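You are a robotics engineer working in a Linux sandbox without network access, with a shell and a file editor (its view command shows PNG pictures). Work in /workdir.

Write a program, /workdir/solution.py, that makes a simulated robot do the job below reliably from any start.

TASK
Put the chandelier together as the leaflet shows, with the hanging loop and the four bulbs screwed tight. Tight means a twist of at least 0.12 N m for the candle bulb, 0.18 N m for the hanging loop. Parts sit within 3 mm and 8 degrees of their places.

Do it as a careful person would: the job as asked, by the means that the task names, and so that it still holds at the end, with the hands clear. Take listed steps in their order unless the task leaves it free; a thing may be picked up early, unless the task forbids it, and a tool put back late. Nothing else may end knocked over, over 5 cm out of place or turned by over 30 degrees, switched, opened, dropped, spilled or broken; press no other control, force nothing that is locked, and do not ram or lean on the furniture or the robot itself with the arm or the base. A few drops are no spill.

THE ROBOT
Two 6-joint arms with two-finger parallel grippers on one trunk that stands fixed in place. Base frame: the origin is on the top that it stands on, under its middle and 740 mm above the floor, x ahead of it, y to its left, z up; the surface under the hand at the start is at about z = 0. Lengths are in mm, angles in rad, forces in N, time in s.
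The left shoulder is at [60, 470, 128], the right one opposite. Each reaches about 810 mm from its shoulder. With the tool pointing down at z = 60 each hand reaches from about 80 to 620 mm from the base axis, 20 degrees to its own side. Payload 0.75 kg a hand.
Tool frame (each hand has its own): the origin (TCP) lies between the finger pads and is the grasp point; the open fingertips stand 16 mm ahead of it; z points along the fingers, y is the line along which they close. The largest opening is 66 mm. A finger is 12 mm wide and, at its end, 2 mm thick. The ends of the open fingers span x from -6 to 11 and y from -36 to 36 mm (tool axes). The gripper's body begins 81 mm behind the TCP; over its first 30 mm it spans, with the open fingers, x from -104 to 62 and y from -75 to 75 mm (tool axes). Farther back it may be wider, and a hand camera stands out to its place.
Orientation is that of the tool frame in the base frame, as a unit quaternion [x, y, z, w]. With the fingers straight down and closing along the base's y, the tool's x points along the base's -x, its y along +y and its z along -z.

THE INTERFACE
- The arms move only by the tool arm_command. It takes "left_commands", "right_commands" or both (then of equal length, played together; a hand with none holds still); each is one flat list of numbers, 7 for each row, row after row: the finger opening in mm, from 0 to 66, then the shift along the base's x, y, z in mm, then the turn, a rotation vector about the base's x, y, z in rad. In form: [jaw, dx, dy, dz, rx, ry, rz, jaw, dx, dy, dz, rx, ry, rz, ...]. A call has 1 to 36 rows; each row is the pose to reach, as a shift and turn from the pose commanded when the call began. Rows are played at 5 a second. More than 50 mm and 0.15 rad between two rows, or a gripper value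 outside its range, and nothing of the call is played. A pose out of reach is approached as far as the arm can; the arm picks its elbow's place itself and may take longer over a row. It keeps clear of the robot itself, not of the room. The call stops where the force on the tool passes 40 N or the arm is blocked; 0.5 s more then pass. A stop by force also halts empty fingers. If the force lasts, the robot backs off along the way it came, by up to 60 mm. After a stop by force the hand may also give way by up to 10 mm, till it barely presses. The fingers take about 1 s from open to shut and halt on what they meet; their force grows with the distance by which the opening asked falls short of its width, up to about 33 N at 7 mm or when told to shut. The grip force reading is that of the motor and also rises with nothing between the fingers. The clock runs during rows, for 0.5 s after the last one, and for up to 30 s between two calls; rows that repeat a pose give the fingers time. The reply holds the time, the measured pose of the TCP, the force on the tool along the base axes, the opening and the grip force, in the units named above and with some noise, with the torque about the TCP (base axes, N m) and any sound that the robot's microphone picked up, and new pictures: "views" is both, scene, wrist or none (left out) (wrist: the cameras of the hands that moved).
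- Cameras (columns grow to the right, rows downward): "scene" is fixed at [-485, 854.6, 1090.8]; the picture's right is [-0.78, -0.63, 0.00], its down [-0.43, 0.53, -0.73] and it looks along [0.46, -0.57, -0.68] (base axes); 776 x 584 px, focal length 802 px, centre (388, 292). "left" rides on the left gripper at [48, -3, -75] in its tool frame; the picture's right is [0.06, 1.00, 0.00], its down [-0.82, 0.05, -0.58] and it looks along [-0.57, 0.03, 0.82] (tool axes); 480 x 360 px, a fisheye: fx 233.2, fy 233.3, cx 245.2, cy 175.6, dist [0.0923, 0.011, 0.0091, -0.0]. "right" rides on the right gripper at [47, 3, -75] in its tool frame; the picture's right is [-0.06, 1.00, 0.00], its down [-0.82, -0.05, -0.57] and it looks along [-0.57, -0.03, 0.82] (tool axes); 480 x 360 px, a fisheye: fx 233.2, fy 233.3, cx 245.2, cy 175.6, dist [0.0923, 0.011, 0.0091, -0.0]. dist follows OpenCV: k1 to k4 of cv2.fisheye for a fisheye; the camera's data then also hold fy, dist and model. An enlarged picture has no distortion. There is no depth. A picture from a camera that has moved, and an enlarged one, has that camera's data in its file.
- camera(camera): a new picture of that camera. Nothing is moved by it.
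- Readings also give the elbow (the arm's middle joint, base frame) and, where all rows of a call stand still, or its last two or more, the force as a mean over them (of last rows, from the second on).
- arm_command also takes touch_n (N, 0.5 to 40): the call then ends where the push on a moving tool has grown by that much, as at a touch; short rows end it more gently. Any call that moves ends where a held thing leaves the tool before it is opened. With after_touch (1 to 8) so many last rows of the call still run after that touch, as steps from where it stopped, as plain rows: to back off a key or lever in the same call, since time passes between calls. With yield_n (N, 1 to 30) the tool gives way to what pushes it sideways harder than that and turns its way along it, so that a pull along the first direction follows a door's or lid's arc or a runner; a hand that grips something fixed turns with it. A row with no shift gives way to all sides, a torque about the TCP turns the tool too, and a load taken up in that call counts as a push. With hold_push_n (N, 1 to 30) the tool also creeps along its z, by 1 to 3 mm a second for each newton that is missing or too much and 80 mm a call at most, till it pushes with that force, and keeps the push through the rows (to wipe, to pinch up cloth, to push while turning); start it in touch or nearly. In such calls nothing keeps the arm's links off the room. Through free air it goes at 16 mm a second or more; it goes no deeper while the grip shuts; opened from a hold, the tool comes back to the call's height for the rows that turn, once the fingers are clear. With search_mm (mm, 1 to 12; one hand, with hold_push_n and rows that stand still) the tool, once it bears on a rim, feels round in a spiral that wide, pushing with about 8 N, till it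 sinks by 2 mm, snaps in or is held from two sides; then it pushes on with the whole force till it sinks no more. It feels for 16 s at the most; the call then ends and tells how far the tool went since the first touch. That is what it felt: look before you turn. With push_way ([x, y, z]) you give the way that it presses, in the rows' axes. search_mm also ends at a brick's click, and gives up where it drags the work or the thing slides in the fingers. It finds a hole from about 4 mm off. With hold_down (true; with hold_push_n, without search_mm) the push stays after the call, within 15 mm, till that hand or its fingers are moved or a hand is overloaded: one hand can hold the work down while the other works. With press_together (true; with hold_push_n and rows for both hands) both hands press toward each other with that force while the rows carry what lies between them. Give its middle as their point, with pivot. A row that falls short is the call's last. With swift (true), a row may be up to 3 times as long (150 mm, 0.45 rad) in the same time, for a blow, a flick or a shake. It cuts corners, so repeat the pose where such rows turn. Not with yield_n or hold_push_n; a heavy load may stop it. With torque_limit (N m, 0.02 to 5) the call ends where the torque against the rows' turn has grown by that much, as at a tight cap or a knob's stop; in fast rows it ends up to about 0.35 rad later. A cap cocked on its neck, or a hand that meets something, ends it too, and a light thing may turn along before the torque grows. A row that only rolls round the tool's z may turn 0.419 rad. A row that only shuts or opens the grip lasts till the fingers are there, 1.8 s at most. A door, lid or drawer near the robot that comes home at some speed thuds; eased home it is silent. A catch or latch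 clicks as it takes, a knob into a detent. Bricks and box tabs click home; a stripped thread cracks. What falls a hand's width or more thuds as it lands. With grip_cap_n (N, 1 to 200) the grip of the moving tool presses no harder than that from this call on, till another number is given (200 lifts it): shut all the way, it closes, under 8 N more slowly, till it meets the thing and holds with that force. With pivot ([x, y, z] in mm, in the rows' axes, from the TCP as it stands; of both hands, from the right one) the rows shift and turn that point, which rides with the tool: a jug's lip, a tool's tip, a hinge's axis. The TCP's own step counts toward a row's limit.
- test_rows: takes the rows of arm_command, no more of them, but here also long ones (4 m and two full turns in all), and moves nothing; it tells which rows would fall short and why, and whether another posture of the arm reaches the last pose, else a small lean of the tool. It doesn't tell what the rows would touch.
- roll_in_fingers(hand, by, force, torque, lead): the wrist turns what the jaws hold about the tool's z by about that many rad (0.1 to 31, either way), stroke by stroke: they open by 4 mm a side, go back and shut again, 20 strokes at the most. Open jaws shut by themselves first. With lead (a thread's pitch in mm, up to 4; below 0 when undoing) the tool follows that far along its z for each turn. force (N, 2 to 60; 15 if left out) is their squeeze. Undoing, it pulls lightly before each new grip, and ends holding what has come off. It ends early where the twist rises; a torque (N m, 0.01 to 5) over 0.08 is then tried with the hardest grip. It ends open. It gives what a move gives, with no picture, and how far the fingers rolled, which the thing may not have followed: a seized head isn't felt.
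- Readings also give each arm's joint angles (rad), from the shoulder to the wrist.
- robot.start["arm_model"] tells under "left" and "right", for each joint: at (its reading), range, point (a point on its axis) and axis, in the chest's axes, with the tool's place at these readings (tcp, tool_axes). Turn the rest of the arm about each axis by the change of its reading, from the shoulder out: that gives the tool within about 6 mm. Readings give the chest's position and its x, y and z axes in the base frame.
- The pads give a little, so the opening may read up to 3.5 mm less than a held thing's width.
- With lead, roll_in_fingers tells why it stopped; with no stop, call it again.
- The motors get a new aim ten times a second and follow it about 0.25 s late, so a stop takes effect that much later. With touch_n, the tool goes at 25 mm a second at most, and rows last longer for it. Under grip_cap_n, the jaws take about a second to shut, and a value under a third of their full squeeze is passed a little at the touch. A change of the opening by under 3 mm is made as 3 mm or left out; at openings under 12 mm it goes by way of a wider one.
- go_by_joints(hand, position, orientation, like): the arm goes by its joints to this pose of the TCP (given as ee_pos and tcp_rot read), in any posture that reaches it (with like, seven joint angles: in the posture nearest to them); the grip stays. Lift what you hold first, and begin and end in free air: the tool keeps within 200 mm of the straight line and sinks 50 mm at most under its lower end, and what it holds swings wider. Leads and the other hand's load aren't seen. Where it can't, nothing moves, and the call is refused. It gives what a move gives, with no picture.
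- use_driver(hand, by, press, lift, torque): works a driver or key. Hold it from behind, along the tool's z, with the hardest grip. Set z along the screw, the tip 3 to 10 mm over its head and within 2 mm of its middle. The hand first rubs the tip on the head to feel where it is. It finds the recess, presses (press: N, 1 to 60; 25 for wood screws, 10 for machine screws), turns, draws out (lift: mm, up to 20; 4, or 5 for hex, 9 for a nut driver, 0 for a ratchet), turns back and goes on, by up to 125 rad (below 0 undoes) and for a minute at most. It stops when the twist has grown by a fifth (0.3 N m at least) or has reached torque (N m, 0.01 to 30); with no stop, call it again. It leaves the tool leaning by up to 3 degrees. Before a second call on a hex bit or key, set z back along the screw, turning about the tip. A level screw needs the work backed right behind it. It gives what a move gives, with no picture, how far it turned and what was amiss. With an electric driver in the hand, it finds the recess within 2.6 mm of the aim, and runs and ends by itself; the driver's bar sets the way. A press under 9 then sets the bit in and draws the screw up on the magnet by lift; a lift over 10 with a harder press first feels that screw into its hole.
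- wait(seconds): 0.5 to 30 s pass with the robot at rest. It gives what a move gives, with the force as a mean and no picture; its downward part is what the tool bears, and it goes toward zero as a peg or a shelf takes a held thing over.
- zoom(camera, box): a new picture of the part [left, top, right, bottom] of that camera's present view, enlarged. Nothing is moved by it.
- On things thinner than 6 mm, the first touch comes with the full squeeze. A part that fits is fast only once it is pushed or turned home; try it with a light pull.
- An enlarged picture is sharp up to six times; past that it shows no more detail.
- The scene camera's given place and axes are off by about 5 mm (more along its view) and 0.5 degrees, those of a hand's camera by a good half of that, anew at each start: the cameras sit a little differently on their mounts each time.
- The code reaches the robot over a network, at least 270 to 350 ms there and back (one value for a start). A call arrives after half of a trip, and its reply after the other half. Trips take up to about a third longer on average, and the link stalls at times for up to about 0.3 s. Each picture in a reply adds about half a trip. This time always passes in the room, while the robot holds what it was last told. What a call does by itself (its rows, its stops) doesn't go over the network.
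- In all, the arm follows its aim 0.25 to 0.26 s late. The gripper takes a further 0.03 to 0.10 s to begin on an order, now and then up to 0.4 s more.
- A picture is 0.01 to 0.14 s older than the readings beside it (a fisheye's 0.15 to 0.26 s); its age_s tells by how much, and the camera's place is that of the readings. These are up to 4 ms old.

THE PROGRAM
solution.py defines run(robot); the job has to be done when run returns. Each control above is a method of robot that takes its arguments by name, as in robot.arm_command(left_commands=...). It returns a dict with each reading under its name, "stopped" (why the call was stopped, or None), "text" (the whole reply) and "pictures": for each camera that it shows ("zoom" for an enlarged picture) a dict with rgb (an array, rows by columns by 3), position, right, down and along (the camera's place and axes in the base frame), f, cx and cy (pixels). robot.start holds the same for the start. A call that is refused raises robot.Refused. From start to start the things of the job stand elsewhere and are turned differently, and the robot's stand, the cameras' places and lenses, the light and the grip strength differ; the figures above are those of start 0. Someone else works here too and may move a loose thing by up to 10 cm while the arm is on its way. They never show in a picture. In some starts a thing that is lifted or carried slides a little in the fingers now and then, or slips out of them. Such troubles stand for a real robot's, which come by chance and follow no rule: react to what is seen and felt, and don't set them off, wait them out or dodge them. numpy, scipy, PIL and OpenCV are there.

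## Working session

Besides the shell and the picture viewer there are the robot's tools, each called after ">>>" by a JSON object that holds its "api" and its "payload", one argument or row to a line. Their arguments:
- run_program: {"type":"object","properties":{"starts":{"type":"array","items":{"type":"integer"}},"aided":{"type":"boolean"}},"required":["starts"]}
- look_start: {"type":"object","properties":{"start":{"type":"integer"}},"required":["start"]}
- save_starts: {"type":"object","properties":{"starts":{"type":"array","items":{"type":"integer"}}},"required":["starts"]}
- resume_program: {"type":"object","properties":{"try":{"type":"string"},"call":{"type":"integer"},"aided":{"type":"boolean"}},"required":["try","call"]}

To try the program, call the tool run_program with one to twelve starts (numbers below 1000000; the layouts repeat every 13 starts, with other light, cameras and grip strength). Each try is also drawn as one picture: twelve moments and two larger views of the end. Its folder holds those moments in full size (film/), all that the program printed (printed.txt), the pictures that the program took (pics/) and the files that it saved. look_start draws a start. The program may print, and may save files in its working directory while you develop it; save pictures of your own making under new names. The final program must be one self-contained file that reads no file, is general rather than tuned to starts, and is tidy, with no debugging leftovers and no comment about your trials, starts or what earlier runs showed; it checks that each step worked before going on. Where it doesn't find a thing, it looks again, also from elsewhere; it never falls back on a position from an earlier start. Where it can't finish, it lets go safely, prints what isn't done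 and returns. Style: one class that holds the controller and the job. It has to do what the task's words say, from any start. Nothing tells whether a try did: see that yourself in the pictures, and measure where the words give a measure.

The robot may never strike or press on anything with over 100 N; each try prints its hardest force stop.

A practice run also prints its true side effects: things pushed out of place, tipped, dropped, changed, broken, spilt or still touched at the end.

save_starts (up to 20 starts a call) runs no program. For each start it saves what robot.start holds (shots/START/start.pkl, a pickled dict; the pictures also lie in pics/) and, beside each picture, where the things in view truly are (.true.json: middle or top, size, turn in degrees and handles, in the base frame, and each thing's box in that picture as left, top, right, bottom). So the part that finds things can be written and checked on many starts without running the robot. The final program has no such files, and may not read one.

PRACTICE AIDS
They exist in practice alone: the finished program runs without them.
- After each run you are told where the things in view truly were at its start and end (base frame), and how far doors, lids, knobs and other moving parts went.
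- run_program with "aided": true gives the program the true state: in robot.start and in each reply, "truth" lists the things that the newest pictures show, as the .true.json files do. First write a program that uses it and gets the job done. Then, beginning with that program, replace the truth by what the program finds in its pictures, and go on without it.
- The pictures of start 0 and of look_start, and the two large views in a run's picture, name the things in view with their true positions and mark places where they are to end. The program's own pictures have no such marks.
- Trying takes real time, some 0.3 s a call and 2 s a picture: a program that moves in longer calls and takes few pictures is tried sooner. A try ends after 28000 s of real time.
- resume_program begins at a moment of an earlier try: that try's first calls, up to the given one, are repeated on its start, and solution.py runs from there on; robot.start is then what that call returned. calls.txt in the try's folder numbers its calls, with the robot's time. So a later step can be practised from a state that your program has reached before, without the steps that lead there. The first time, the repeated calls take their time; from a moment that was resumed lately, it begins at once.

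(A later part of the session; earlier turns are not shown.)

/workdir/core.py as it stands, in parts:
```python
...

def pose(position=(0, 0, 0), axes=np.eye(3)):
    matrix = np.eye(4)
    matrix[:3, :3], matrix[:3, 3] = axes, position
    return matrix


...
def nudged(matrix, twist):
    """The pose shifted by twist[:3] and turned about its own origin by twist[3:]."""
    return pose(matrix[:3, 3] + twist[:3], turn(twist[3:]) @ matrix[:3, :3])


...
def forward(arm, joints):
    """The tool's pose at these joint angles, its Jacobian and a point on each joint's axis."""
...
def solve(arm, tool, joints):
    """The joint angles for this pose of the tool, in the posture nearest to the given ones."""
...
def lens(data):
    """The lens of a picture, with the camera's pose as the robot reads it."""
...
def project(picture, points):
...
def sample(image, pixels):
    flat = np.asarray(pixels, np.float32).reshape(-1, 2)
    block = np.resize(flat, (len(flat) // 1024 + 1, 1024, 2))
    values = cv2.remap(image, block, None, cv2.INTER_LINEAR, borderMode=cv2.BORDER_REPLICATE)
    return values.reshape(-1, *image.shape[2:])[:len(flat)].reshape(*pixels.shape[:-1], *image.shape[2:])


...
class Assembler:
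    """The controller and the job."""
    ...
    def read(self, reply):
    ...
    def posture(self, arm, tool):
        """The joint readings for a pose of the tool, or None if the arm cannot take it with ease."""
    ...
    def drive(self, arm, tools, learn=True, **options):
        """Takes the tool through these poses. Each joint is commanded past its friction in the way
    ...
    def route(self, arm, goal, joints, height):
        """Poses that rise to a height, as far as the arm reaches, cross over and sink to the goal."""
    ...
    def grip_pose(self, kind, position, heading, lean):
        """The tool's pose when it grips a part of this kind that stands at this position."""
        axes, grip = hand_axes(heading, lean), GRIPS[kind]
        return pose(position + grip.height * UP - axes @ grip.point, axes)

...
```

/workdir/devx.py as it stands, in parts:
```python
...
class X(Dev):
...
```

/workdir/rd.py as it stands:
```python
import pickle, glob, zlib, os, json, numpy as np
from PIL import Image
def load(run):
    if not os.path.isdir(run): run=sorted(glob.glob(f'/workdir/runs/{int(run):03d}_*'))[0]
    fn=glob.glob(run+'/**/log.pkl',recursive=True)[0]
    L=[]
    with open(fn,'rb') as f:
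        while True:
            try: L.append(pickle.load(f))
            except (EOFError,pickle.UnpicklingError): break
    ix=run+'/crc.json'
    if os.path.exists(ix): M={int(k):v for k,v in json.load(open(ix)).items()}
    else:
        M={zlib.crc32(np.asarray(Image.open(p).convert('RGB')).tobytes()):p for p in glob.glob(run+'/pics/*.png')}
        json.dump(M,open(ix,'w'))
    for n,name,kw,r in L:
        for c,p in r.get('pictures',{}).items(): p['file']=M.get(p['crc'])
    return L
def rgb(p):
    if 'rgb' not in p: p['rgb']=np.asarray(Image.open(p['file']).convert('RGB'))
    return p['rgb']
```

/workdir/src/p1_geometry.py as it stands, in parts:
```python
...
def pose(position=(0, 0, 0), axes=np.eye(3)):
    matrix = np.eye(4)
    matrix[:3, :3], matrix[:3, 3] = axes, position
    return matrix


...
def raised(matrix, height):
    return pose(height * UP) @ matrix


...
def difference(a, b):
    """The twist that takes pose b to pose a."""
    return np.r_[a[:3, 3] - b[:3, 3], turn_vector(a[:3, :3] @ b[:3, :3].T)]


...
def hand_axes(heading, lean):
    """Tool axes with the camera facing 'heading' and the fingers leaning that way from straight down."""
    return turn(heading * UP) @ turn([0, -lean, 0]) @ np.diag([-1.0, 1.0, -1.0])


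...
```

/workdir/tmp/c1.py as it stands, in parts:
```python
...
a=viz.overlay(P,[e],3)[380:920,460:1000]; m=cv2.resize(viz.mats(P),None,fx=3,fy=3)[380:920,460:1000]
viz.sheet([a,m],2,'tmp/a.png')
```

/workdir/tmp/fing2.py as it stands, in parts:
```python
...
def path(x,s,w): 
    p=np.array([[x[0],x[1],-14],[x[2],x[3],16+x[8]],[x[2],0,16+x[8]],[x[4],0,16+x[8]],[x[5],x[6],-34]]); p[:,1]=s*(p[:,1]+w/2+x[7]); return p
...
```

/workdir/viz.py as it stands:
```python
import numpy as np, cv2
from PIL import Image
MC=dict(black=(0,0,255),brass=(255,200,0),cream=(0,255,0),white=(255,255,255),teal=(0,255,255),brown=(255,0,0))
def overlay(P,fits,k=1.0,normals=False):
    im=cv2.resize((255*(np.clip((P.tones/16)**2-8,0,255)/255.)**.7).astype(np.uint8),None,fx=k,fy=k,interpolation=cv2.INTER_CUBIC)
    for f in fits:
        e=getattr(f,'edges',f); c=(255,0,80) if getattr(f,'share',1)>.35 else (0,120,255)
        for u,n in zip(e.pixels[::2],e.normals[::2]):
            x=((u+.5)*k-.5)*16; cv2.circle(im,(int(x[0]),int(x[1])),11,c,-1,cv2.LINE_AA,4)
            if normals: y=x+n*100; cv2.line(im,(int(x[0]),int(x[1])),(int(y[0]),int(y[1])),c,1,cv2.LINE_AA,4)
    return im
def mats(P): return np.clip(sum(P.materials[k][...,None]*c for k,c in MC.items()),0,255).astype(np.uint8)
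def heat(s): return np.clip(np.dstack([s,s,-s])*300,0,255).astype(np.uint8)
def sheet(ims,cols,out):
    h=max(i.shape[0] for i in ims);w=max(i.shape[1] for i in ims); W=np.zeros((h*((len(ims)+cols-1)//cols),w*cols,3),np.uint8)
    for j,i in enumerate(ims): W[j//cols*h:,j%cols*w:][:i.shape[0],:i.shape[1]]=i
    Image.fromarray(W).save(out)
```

```bash
cd /workdir && cat > solution.py <<'E'
import sys; sys.path.insert(0,'/workdir')
from devx import *
def run(robot):
    A=X(robot); L,R=A.arms; a=R
    g=pose((200,-330,200),hand_axes(.7,0)); A.drive(a,sum(A.route(a,g,A.posture(a,g),290),[]))
    def test(T):
        r=robot.test_rows(right_commands=[float(v) for t in T for v in (46,*difference(t,a.aim))]); return r
    az=np.radians(70); out={}
    for rad in (110,125,140,155,170):
        p=np.array([60+rad*np.cos(az),-470+rad*np.sin(az),0])
        for lean in (0,-.2,.2):
            row=''
            for sw in np.radians(np.arange(-150,151,30)):
                t=A.grip_pose('loop',p,az+sw,lean); r=test([raised(t,80),t])
                if not out: print(r); out[1]=1
                row+=' .' if 'short' not in r['text'] else ' X'
                if 'short' in r['text'] and len(out)<3: out[len(out)+1]=1; print(r['text'])
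            print(rad,lean,row)
E
```

```text
(no output)
```

>>> {"api": "run_program", "payload": {
  "starts": [9],
  "aided": true
}}

```text
start 9: the program ran to its end; ended at 66 s after 166 calls; force stops 0; side effects: none; picture: runs/016_start9/film.png
truly, at the start (base frame, mm): drip dish middle [10.0, 116.0, 9.0], turned -95.0 degrees; candle collar middle [250.0, 192.0, 8.0], turned -120.0 degrees; candle sleeve middle [133.0, -180.0, 25.0], turned -72.0 degrees; drip dish middle [45.0, 327.0, 9.0], turned -71.0 degrees; candle collar middle [232.0, 300.0, 8.0], turned -80.0 degrees; candle sleeve middle [155.0, -129.0, 25.0], turned -120.0 degrees; drip dish middle [123.0, 192.0, 9.0], turned -105.0 degrees; candle collar middle [337.0, 317.0, 8.0], turned -98.0 degrees; candle sleeve middle [116.0, -274.0, 25.0], turned -107.0 degrees; drip dish middle [152.0, 304.0, 9.0], turned -83.0 degrees; candle collar middle [184.0, 447.0, 8.0], turned -100.0 degrees; candle sleeve middle [217.0, -344.0, 25.0], turned -106.0 degrees; center vase middle [64.0, -161.0, 34.0], turned -111.0 degrees; neck bead middle [42.0, -281.0, 14.0], turned -113.0 degrees; candle bulb middle [270.0, -166.0, 50.0], turned -90.0 degrees; candle bulb middle [270.0, -232.0, 50.0], turned -90.0 degrees
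truly, at the end (base frame, mm): drip dish middle [10.0, 116.0, 9.0], turned -95.0 degrees; candle collar middle [250.0, 192.0, 8.0], turned -120.0 degrees; candle sleeve middle [133.0, -180.0, 25.0], turned -72.0 degrees; drip dish middle [45.0, 327.0, 9.0], turned -71.0 degrees; candle collar middle [232.0, 300.0, 8.0], turned -80.0 degrees; candle sleeve middle [155.0, -129.0, 25.0], turned -120.0 degrees; drip dish middle [123.0, 192.0, 9.0], turned -105.0 degrees; candle collar middle [337.0, 317.0, 8.0], turned -98.0 degrees; candle sleeve middle [116.0, -274.0, 25.0], turned -107.0 degrees; drip dish middle [152.0, 304.0, 9.0], turned -83.0 degrees; candle collar middle [184.0, 447.0, 8.0], turned -100.0 degrees; candle sleeve middle [217.0, -344.0, 25.0], turned -106.0 degrees; center vase middle [64.0, -161.0, 34.0], turned -111.0 degrees; neck bead middle [42.0, -281.0, 14.0], turned -113.0 degrees; candle bulb middle [270.0, -166.0, 50.0], turned -90.0 degrees; candle bulb middle [270.0, -232.0, 50.0], turned -90.0 degrees
 'tilt': 0, 'foot_top_z': [0.0, 17.0]}, {'name': 'candle collar', 'centre': [232.0, 300.0, 8.0], 'size': [33.0, 31.0, 16.0], 'yaw': -80.0, 'tilt': 0, 'foot_top_z': [0.0, 16.0]}, {'name': 'candle sleeve', 'centre': [155.0, -129.0, 25.0], 'size': [26.0, 25.0, 50.0], 'yaw': -120.0, 'tilt': 0, 'foot_top_z': [0.0, 50.0]}, {'name': 'drip dish', 'centre': [123.0, 192.0, 9.0], 'size': [58.0, 55.0, 17.0], 'yaw': -105.0, 'tilt': 0, 'foot_top_z': [0.0, 17.0]}, {'name': 'candle collar', 'centre': [337.0, 317.0, 8.0], 'size': [33.0, 31.0, 16.0], 'yaw': -98.0, 'tilt': 0, 'foot_top_z': [0.0, 16.0]}, {'name': 'candle sleeve', 'centre': [116.0, -274.0, 25.0], 'size': [26.0, 25.0, 50.0], 'yaw': -107.0, 'tilt': 0, 'foot_top_z': [0.0, 50.0]}, {'name': 'drip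 dish', 'centre': [152.0, 304.0, 9.0], 'size': [58.0, 55.0, 17.0], 'yaw': -83.0, 'tilt': 0, 'foot_top_z': [0.0, 17.0]}, {'name': 'candle collar', 'centre': [184.0, 447.0, 8.0], 'size': [33.0, 31.0, 16.0], 'yaw': -100.0, 'tilt': 0, 'foot_top_z': [0.0, 16.0]}, {'name': 'candle sleeve', 'centre': [217.0, -344.0, 25.0], 'size': [26.0, 25.0, 50.0], 'yaw': -106.0, 'tilt': 0, 'foot_top_z': [0.0, 50.0]}, {'name': 'center vase', 'centre': [64.0, -161.0, 34.0], 'size': [56.0, 53.0, 68.0], 'yaw': -111.0, 'tilt': 0, 'foot_top_z': [0.0, 68.0]}, {'name': 'neck bead', 'centre': [42.0, -281.0, 14.0], 'size': [35.0, 33.0, 28.0], 'yaw': -113.0, 'tilt': 0, 'foot_top_z': [0.0, 28.0]}, {'name': 'candle bulb', 'centre': [270.0, -166.0, 50.0], 'size': [35.0, 35.0, 88.0], 'yaw': -90.0, 'tilt': 0, 'foot_top_z': [6.0, 94.0]}, {'name': 'candle bulb', 'centre': [270.0, -232.0, 50.0], 'size': [35.0, 35.0, 88.0], 'yaw': -90.0, 'tilt': 0, 'foot_top_z': [6.0, 94.0]}], 'pictures': {}}
right hand would fall short: row 2 (row 2: the arm would meet the robot's body; short by 81.0 mm and 0.017 rad; no clear posture reaches the last pose from here)
right hand would fall short: row 1, 2 (row 1: the arm would meet the robot's body; short by 3.0 mm and 0.035 rad; no clear posture reaches the last pose from here)
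110 0  X X X X X X X X X X X
110 -0.2  X X X X X X X X X X X
110 0.2  X X X X X X X X X X X
125 0  X X X X X X X X X X X
125 -0.2  X X X X X . X X X X X
125 0.2  X X X X X X X X X X X
140 0  X X X X X . X X X X X
140 -0.2  X X X X X . X X X X X
140 0.2  X X X X X X X X X X X
155 0  X X X X X . X X X X X
155 -0.2  X X X X . . . X X X X
155 0.2  . X X X X X X X X X .
170 0  . . . X . . . . X . .
170 -0.2  . X . . . . . . . X X
170 0.2  . . . X X X . X X . .
```

```bash
cd /workdir && cat > tmp/c2.py <<'E'
import sys,pickle; sys.path.insert(0,'/workdir')
from core import *
import viz
ims=[]
for s in range(13):
    best=None
    for t in range(s,53,13):
        st=pickle.load(open(f'shots/{t}/start.pkl','rb')); d=st['pictures']['scene']
        if best is None or d['position'][1]<best['position'][1]: best=d
    P=lens(best); g=np.mgrid[330:-70:-1.3,-130:-530:-1.3,8:9][...,0].transpose(1,2,0)
    im=sample(best['rgb'],project(P,g)).copy()
    c=(int(340/1.3),int(270/1.3)); cv2.circle(im,c,int(125/1.3),(255,0,0)); cv2.circle(im,c,int(170/1.3),(0,0,255)); cv2.putText(im,str(s),(3,14),0,.5,(255,255,0))
    ims.append(im)
viz.sheet(ims,5,'tmp/a.png')
E
python tmp/c2.py
```

```text
(no output)
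```

View /workdir/tmp/a.png

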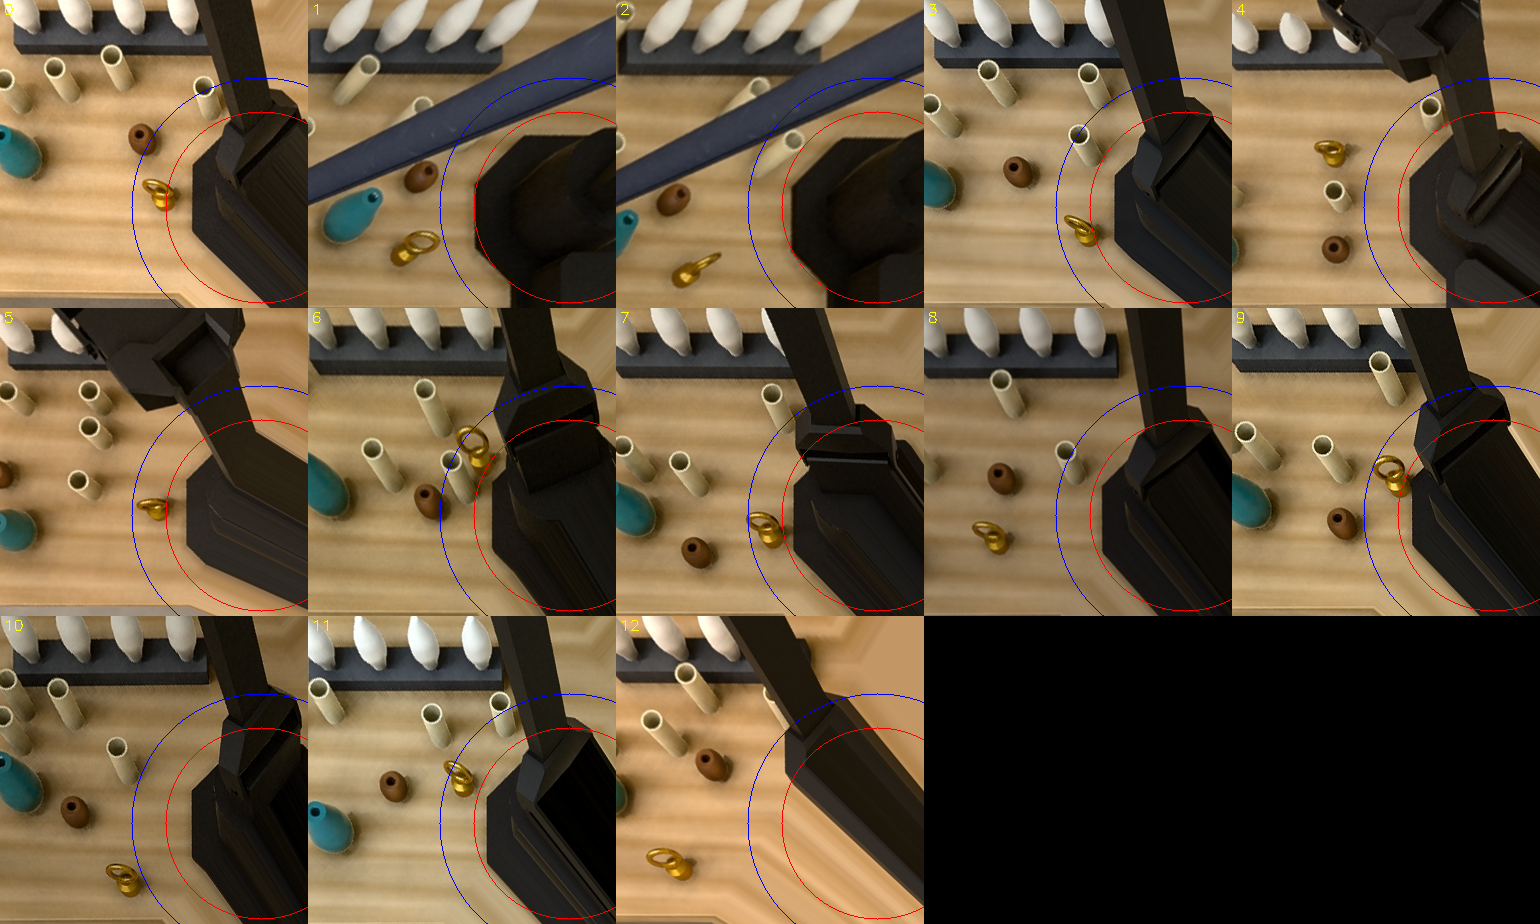

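```bash
cd /workdir && cat > tmp/sag.py <<'E'
import sys; sys.path.insert(0,'/workdir')
from core import *
import rd
np.set_printoptions(suppress=True,linewidth=190,precision=1)
def data(run):
    L=rd.load(run); st=L[0][3]
    for c,p in st['pictures'].items(): rd.rgb(p)
    A=Assembler(Record(start=st)); D=[]
    for n,name,kw,r in L[1:]:
        if name!='arm_command': continue
        for a in A.arms:
            k=a.name+'_commands'
            if k not in kw: continue
            rows=np.reshape(kw[k],(-1,7)); q0=a.joints; A.read(r); q=q0; Q=[]
            for row in rows: q=solve(a,nudged(a.aim,row[1:]),q); Q.append(q)
            a.aim=nudged(a.aim,rows[-1,1:]); Q=np.array(Q)
            if r['stopped'] or 'out of reach' in r['text']: return D
            if len(Q)>=4 and np.abs(Q[-2]-Q[-3]).max()<1e-4:
                T,J,pts=forward(a,a.joints)
                D.append(Record(n=n,arm=a.name,q=a.joints,lag=Q[-1]-a.joints,way=np.sign(np.round((Q[-2]-Q[-1])*1000,1)),move=a.joints-q0,w=a.opening,grip=r[a.name+'_grasp_force'],J=J,T=T,pts=pts,F=r[a.name+'_contact_force']))
    return D
if __name__=='__main__':
  for d in data(15):
    if d.arm=='right': print(d.n,d.q.round(2)*10,'lag',d.lag*1000,d.way,'mv',(d.move*1000).round(),'J',d.J[2,1:3].round(),d.grip>5)
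E
python tmp/sag.py
```

```text
2 [ 6.9 -4.5 18.9  0.1 17.  -0.1] lag [ 1.7  2.4  8.8 -5.2 -4.6  3.2] [ 1. -1.  1. -1. -1. -1.] mv [ 365. -377.  279.    3.   73. -337.] J [-220. -299.] False
10 [13.5 -2.9 16.5 -0.  15.   0.2] lag [  8.3  -1.9  -3.3 -10.    1.5   9.1] [ 1.  1. -1.  1. -1. -1.] mv [ 663.  165. -250.   -8. -201.   33.] J [-322. -350.] False
12 [16.5  2.1 12.  -2.  16.6 11.1] lag [ -5.4 -10.7   1.   11.5  -3.7  -1.3] [ 1.  1. -1. -1.  1.  1.] mv [ 295.  504. -449. -194.  167. 1096.] J [-431. -309.] False
14 [11.3  3.  10.8  1.6 17.4 -8.7] lag [  8.9 -18.8   8.  -17.4 -10.7   4.7] [-1. -1.  1. -1. -1. -1.] mv [ -519.    86.  -121.   356.    80. -1981.] J [-444. -298.] False
16 [ 6.8 -4.8 19.1  0.4 17.2 -0.3] lag [ 1.7  7.6  3.  -5.7 -0.5  3.5] [-1. -1.  1. -1.  1.  1.] mv [-442. -784.  834. -117.  -23.  836.] J [-209. -296.] False
17 [16.7 -1.1 21.3 -1.9 11.4 14.2] lag [ -4.6   3.3  -0.4  15.8 -11.9 -11.4] [ 1.  1.  1. -1. -1.  1.] mv [ 985.  372.  218. -228. -578. 1447.] J [-294. -269.] False
19 [16.4 -1.  21.6 -1.7 10.8 13.9] lag [ -9.3   6.4  -8.4  16.4  -9.5 -19.3] [-1.  1.  1.  1. -1. -1.] mv [-27.   7.  34.  13. -62. -26.] J [-295. -267.] False
20 [16.4 -1.  21.6 -1.7 10.8 13.8] lag [ -7.6   7.1 -10.3  15.9 -10.5 -15. ] [-1.  1. -1.  0.  1. -1.] mv [-5.  1. -3.  1.  2. -9.] J [-295. -267.] False
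21 [16.4  0.1 22.4 -2.1  8.8 14.5] lag [ -8.8   4.7  -2.2  19.1 -12.5 -18.5] [ 0.  1.  1. -1. -1.  1.] mv [   1.  117.   81.  -39. -198.   65.] J [-299. -235.] False
22 [16.4  0.2 22.6 -2.1  8.6 14.5] lag [ -9.6   8.5  -3.7  15.3 -16.4 -18.9] [-1.  1.  1. -1. -1.  1.] mv [ -0.   9.  15.   2. -19.   5.] J [-296. -230.] False
23 [16.4  0.3 22.6 -2.2  8.6 14.5] lag [-10.3   6.1  -4.3  19.9 -11.7 -19.2] [ 0.  1. -1. -1. -1.  0.] mv [ 0.  5. -0. -7. -7.  0.] J [-297. -229.] False
24 [16.4  0.3 22.6 -2.2  8.6 14.5] lag [-10.1   7.6  -4.8  19.  -13.7 -17.2] [0. 0. 0. 0. 0. 0.] mv [-0. -2.  0.  1.  2. -2.] J [-297. -229.] True
25 [16.4 -0.3 22.3 -1.9  9.5 14.2] lag [ -8.1   1.9  -8.7  13.3 -11.8 -16.4] [ 0. -1. -1.  1.  1. -1.] mv [ -2. -52. -30.  25.  87. -33.] J [-295. -243.] True
26 [12.9  4.6 10.3  0.5 15.   0.5] lag [  3.4 -19.4  -6.5  -6.1   4.2  -1.7] [-1. -1.  1.  1. -1.  1.] mv [ -349.   486. -1199.   242.   557. -1368.] J [-516. -329.] True
28 [13.   4.3 11.   0.3 14.5  0.6] lag [  2.4 -20.9  -8.1  -6.    9.1   6.7] [ 1. -1.  1. -1. -1.  1.] mv [ 15. -25.  72. -24. -53.  10.] J [-511. -331.] True
29 [13.   4.3 11.   0.3 14.5  0.7] lag [  2.7 -15.8  -9.7  -4.3   8.    2.7] [-1. -1. -1.  0.  1.  1.] mv [-1. -6.  1. -2.  4.  9.] J [-510. -331.] True
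30 [13.   4.3 11.   0.3 14.6  0.7] lag [  2.8 -13.2 -10.5  -3.2   1.9   2.2] [ 0.  1. -1.  1.  0.  0.] mv [-0. -0. -0. -0.  7. -0.] J [-509. -330.] True
31 [13.   4.3 10.9  0.3 14.6  0.7] lag [  3.1 -15.   -4.2  -7.1  -3.5   1.8] [ 0.  1. -1.  1. -1.  0.] mv [-0.  4. -7.  5.  2.  0.] J [-510. -330.] True
32 [13.   4.3 11.   0.3 14.5  0.7] lag [  3.2 -15.  -10.4  -3.9   4.3   1.4] [ 0.  0.  1. -1. -1.  0.] mv [ -0.  -0.  10.  -5. -13.   0.] J [-511. -331.] True
34 [13.   4.3 11.1  0.3 14.4  0.6] lag [  3.4 -13.4 -16.4  -3.1  10.5   3.1] [ 0. -1.  1.  1. -1. -1.] mv [  0.  -3.  12.   0. -11.  -3.] J [-511. -331.] True
35 [13.   4.3 11.1  0.3 14.4  0.7] lag [  3.9 -12.1 -21.4  -5.9   9.8   3. ] [ 0.  1. -1.  1.  1.  1.] mv [-0. -0.  0.  4.  6.  1.] J [-509. -330.] True
36 [13.   4.3 11.1  0.2 14.5  0.6] lag [  3.9 -10.8 -25.   -1.4   7.5   4.3] [ 0.  1. -1. -1.  1.  0.] mv [ 0. -0. -1. -6.  4. -1.] J [-509. -330.] True
37 [13.   4.3 11.   0.3 14.5  0.7] lag [  4.3  -9.4 -19.9  -5.1   8.7   0.1] [ 0.  1. -1.  1. -1.  1.] mv [-0. -0. -9.  6. -2.  5.] J [-511. -332.] True
38 [13.   4.3 11.   0.3 14.5  0.7] lag [  4.4  -8.4 -18.4  -2.6   9.5   2. ] [ 0.  1.  1. -1.  0. -1.] mv [ 0.  0. -0. -4. -0. -4.] J [-511. -332.] True
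39 [13.   4.3 11.1  0.3 14.5  0.7] lag [  4.   -7.9 -17.7  -5.    4.7   2.3] [0. 1. 1. 1. 1. 0.] mv [1. 1. 1. 3. 5. 0.] J [-510. -331.] True
40 [13.   4.3 11.3  0.3 14.2  0.7] lag [  3.5  -8.5 -19.8  -4.4   6.3   3.1] [ 0.  0.  1. -1. -1.  1.] mv [  0.   1.  27.  -2. -28.   0.] J [-510. -331.] True
41 [13.   4.3 11.5  0.3 14.1  0.7] lag [  3.5  -7.7 -13.5  -2.5   3.2   3.6] [ 0.  0.  1.  0. -1.  1.] mv [  0.  -1.  14.  -2. -17.   0.] J [-511. -331.] True
42 [13.   4.3 11.9  0.3 13.6  0.7] lag [  3.3 -10.3 -11.8  -2.8   1.    2.7] [ 0.  1.  1.  1. -1.  1.] mv [  0.   5.  45.   0. -47.   2.] J [-511. -330.] True
43 [13.   4.3 12.5  0.3 12.9  0.7] lag [  3.8  -3.2 -19.5  -5.1   4.    2.3] [ 0.  1.  1.  1. -1.  1.] mv [ -0.  -0.  63.   2. -66.   2.] J [-510. -329.] True
44 [13.   4.5 13.   0.3 12.4  0.7] lag [  3.4  -6.7 -15.   -3.8   1.2   3.9] [ 0.  1.  1. -1. -1.  1.] mv [  1.  15.  45.  -2. -58.   0.] J [-510. -326.] True
45 [13.   4.6 13.5  0.2 11.8  0.7] lag [  3.5  -6.  -18.9  -2.4   4.2   0.4] [ 0.  1.  1.  0. -1.  1.] mv [ -0.  15.  47.  -2. -61.   5.] J [-510. -322.] True
46 [13.   4.8 13.9  0.3 11.2  0.7] lag [  3.7  -2.8 -22.9  -7.1   6.9   4.1] [ 0.  1.  1.  1. -1.  0.] mv [ -0.  16.  42.   4. -59.  -2.] J [-510. -318.] True
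47 [13.   4.8 13.9  0.3 11.1  0.7] lag [  3.5  -1.4 -19.7  -5.2   7.9   4.3] [ 0.  1.  0. -1. -1.  1.] mv [ 0.  1.  1. -2. -8.  0.] J [-511. -319.] True
48 [13.   4.8 13.9  0.3 11.1  0.7] lag [  3.6  -1.6 -18.4  -5.2   6.2   4.3] [0. 0. 0. 0. 0. 0.] mv [-0.  0. -1. -0.  2. -0.] J [-511. -319.] False
49 [13.   4.4  9.7  0.3 15.7  0.6] lag [  5.7  -4.7 -16.7  -6.5   8.7   5.3] [ 0.  1. -1.  1.  1. -1.] mv [  -2.  -43. -421.    5.  457.  -14.] J [-511. -330.] False
51 [18.4 -4.  25.3 -2.  10.8 17.7] lag [-16.1   1.1   7.7  13.  -22.3 -12. ] [ 1.  1.  1. -1. -1.  1.] mv [ 537. -843. 1564. -234. -485. 1713.] J [-180. -244.] False
53 [18.2 -3.7 25.9 -2.  10.  17.7] lag [-18.3   2.1   5.1  18.5 -24.7 -19.9] [-1.  1.  1.  1. -1. -1.] mv [-23.  31.  57.   3. -84.   0.] J [-174. -228.] False
54 [18.1 -3.  26.3 -2.2  8.7 18.1] lag [-11.9   8.1   5.   16.6 -26.9 -22.3] [-1.  1.  1. -1. -1.  1.] mv [  -9.   77.   43.  -19. -124.   36.] J [-175. -206.] False
55 [18.2 -2.7 26.4 -2.2  8.4 18.2] lag [-16.6   9.9   0.6  14.  -25.8 -22.4] [ 1.  1.  1. -1. -1.  1.] mv [ 11.  26.  14.  -7. -33.   9.] J [-174. -197.] False
56 [18.2 -2.8 26.4 -2.3  8.5 18.2] lag [-17.2  19.3  -1.6  14.6 -30.1 -22.5] [-1.  1. -1. -1.  1.  0.] mv [-2. -8. -0. -2.  5. -0.] J [-174. -199.] False
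57 [18.1 -2.6 26.4 -2.3  8.5 18.2] lag [-14.7   9.6   0.3  16.3 -32.3 -22.6] [-1.  1. -1.  0. -1.  0.] mv [-4. 16. -4. -2. -0.  0.] J [-174. -195.] False
58 [18.2 -2.8 26.4 -2.3  8.4 18.3] lag [-22.7  20.3   0.4  20.2 -28.7 -34.7] [ 1. -1.  0.  1. -1.  0.] mv [  9. -14.   0.  -3.  -6.  12.] J [-177. -202.] False
59 [18.2 -2.7 26.4 -2.3  8.4 18.2] lag [-25.4  12.6   1.1  17.8 -25.1 -34.9] [-1.  1.  0.  1.  1. -1.] mv [-2. 13. -1.  5. -2. -7.] J [-176. -197.] False
60 [18.1 -2.7 26.4 -2.3  8.4 18.1] lag [-21.7  15.8   1.1  17.5 -27.7 -28. ] [-1. -1.  0.  0.  1. -1.] mv [ -7.  -6.   0.  -0.   5. -10.] J [-175. -198.] False
61 [18.1 -2.7 26.4 -2.3  8.5 18.1] lag [-21.9  15.9   1.3  22.4 -32.6 -29. ] [0. 0. 0. 0. 0. 0.] mv [ 0. -0. -0. -5.  5.  1.] J [-175. -198.] True
62 [18.1 -3.6 26.  -2.1  9.7 17.6] lag [-19.   21.8  -2.5  19.8 -25.9 -23. ] [ 0. -1. -1.  1.  1. -1.] mv [ -3. -89. -39.  26. 119. -50.] J [-174. -224.] True
63 [12.8  4.7 10.8  0.6 14.4  0.3] lag [  1.5 -10.1 -13.9  -7.2   8.4   5.2] [-1. -1.  1.  1. -1.  1.] mv [ -529.   828. -1515.   264.   475. -1730.] J [-518. -329.] True
65 [13.   4.3 11.4  0.2 14.   0.7] lag [  5.4  -7.1 -16.2  -6.   10.6   7.1] [ 1. -1.  1. -1. -1.  1.] mv [ 18. -40.  60. -34. -39.  35.] J [-512. -333.] True
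66 [13.   4.3 11.4  0.2 14.1  0.8] lag [  4.8  -5.9 -14.3  -5.3   4.8   1.2] [ 1.  1. -1.  1.  1.  1.] mv [ 3.  1. -3. -0.  7.  7.] J [-511. -332.] True
67 [13.   4.3 11.5  0.3 14.   0.7] lag [  5.3  -3.8 -18.7  -6.6   9.3   5.1] [ 0.  1.  1.  1. -1. -1.] mv [-0. -1.  5.  2. -7. -7.] J [-511. -333.] True
69 [13.   4.3 11.5  0.2 14.   0.7] lag [  5.1  -1.8 -21.7  -4.1   8.8   4.6] [ 0.  1.  1.  0. -1.  1.] mv [ 0.  2.  4. -2. -2.  2.] J [-511. -332.] True
70 [13.   4.4 11.4  0.2 14.   0.7] lag [  5.   -8.6 -12.   -2.9   5.5   2.8] [ 0.  1. -1.  1.  0.  0.] mv [  0.   9. -12.   0.   4.   2.] J [-513. -332.] True
71 [13.   4.4 11.4  0.3 14.   0.7] lag [  4.6 -11.5 -10.7  -3.8   7.    3.8] [ 0. -1.  1.  1. -1. -1.] mv [ 0. -0.  3.  2. -3. -2.] J [-513. -332.] True
72 [13.   4.3 11.4  0.3 14.   0.7] lag [  4.3 -11.5 -11.9  -3.8  12.2   3.9] [ 0. -1.  1.  0.  0.  0.] mv [ 0. -3.  4.  0. -5. -0.] J [-513. -333.] True
73 [13.   4.3 11.5  0.3 14.   0.7] lag [  4.1  -8.8 -13.2  -3.8   8.8   4.1] [ 0. -1.  0.  0.  1.  0.] mv [-0. -4.  2. -0.  7. -0.] J [-512. -332.] True
74 [13.   4.4 11.6  0.3 13.8  0.7] lag [  3.4 -12.5  -6.7  -5.4   5.9   4.8] [ 0.  1.  1.  0. -1.  0.] mv [  1.   5.  15.   1. -21.   0.] J [-513. -332.] True
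75 [13.   4.3 11.8  0.3 13.6  0.7] lag [  3.6  -8.1 -10.9  -3.5   8.6   5.4] [ 0. -1.  1. -1. -1.  1.] mv [ -0.  -3.  23.  -2. -22.  -0.] J [-512. -332.] True
76 [13.   4.4 12.2  0.3 13.2  0.8] lag [ 3.4 -7.5 -7.  -3.9  2.4  1.7] [ 0.  1.  1.  0. -1.  1.] mv [  0.   4.  39.   0. -41.   5.] J [-512. -331.] True
77 [13.   4.4 12.7  0.3 12.7  0.7] lag [  2.8  -5.1 -10.4  -4.6   3.5   5.9] [ 0.  1.  1.  0. -1. -1.] mv [  1.   4.  42.   0. -46.  -3.] J [-512. -330.] True
78 [13.   4.4 12.7  0.3 12.7  0.7] lag [  2.8  -5.1 -10.5  -4.6   4.4   5.9] [0. 0. 0. 0. 0. 0.] mv [ 0. -0.  0.  0. -1.  0.] J [-512. -330.] False
79 [13.   4.3 10.2  0.3 15.2  0.7] lag [  5.9  -4.9 -17.   -4.7   6.1  -2.1] [ 0.  1. -1.  1.  1. -1.] mv [  -2.   -8. -243.    2.  254.   -0.] J [-510. -330.] False
81 [11.6 -7.5 26.1  0.6 13.1 -7.4] lag [ 39.1  11.2  10.4 -18.8 -26.1  44.4] [-1.  1.  1.  1. -1. -1.] mv [ -144. -1183.  1583.    35.  -214.  -814.] J [-122. -283.] False
```

```bash
cd /workdir && cat > tmp/sag2.py <<'E'
import sys; sys.path.insert(0,'/workdir/tmp')
from sag import *
for run in (11,14,15):
  D=data(run)
  for arm in ('left','right'):
    S=[d for d in D if d.arm==arm and np.abs(d.move).max()>.05 and not(run==15 and d.n>81)]
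    if len(S)<8: continue
    def design(d,mode):
        Ji=np.linalg.inv(d.J); B=np.zeros((6,6)); B[:3,:3]=np.eye(3); B[3:,3:]=d.T[:3,:3]/1000
        X=[-Ji@B*1000]
        if mode>0: X.append(np.eye(6)[:,1:3])
        if mode>1: X.append((np.eye(6)*d.J[2]/500)[:,1:3])
        if mode>2: X.append(np.eye(6)*d.way)
        return np.hstack(X)
    for mode in range(4):
        X=np.vstack([design(d,mode) for d in S]); y=np.concatenate([d.lag*1000 for d in S]); x=np.linalg.solve(X.T@X+.01*np.eye(X.shape[1]),X.T@y); r=(y-X@x).reshape(-1,6)
        print(run,arm,len(S),mode,x,'rms',np.sqrt((r**2).mean(0)),'mm',np.sqrt(np.mean([(d.J[:3]@e/1000)**2 for d,e in zip(S,r)],0)))
E
python tmp/sag2.py
```

```text
11 left 8 0 [ 0.1  1.   8.8 21.7 -7.9  0.8] rms [5.  6.6 5.4 3.3 5.2 4.7] mm [1.1 1.1 3.8]
11 left 8 1 [ -0.2   1.6  11.2  20.7 -12.8  -0.1  -9.  -10.2] rms [4.1 3.7 0.9 2.1 2.  4.3] mm [0.8 0.7 1.2]
11 left 8 2 [ -0.2   1.6  11.1  21.  -12.5  -0.2  -0.4  -8.7  15.9   2.1] rms [4.2 2.3 0.9 2.1 1.9 4.3] mm [0.9 0.5 0.6]
11 left 8 3 [ -0.4   1.7  11.2  21.5 -13.2   0.2  -2.   -8.6  13.8   2.1   1.4  -1.4  -0.4   1.2   0.8   2. ] rms [4.  2.1 0.8 1.6 1.7 3.9] mm [0.9 0.5 0.7]
11 right 9 0 [  0.8   0.8   4.7  -7.1 -16.9   0. ] rms [3.4 7.2 5.5 2.1 5.5 2.9] mm [1.2 1.3 4. ]
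11 right 9 1 [  0.7   0.6   6.3  -5.8 -19.4  -0.1  -7.6  -8.7] rms [2.9 4.6 2.5 2.  2.4 2.5] mm [0.5 0.7 2. ]
11 right 9 2 [  0.6   0.6   6.3  -5.8 -19.5  -0.   -0.   -2.3  17.4  12. ] rms [2.9 3.1 1.8 2.  2.5 2.5] mm [0.5 0.5 1. ]
11 right 9 3 [  0.6   0.6   6.4  -6.  -19.3  -0.6  -0.9  -4.3  12.4   9.7   0.8  -3.4   1.6   0.6  -0.4   0.6] rms [2.8 0.9 1.  1.9 2.3 2.4] mm [0.4 0.6 0.4]
14 right 25 0 [  0.2   0.8   3.7  -6.5 -15.2  -0.6] rms [ 2.7 14.   9.   1.8  6.9  3.5] mm [1.2 3.  8.6]
14 right 25 1 [  0.4   0.9   6.3  -8.  -19.   -0.7 -13.1 -12.1] rms [2.2 9.1 5.1 2.2 3.3 2.9] mm [1.1 1.4 3.4]
14 right 25 2 [  0.4   0.8   6.   -6.9 -19.   -1.    7.3  -5.2  27.1   9.4] rms [2.2 5.7 5.  2.  3.1 2.8] mm [1.  1.1 2. ]
14 right 25 3 [  0.3   0.9   6.   -6.8 -19.1  -1.5   7.9  -7.7  28.4   7.1   0.1   2.4   1.9   0.1  -0.1  -1. ] rms [2.3 5.2 4.7 2.  3.1 2.6] mm [1.  1.  1.9]
15 right 24 0 [  1.    0.7   3.7  -4.8 -15.9   0.4] rms [ 3.9 13.8  8.8  2.2  7.1  4.4] mm [0.9 3.  9. ]
15 right 24 1 [  0.9   0.3   6.2  -6.1 -18.4   0.4 -15.2  -9.8] rms [2.9 8.5 4.9 2.1 3.1 3.7] mm [1.  1.7 3.4]
15 right 24 2 [  1.    0.6   6.   -5.8 -18.7   0.3   2.2  10.9  22.   36.8] rms [2.8 5.6 3.8 2.2 3.2 3.6] mm [0.7 1.1 1.5]
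15 right 24 3 [  1.    0.6   5.9  -5.7 -18.8   0.1   2.7   8.3  22.5  33.8   0.    0.2   2.2  -0.2   1.3  -0.1] rms [2.8 5.5 3.3 2.3 3.  3.6] mm [0.8 1.  1.6]
```

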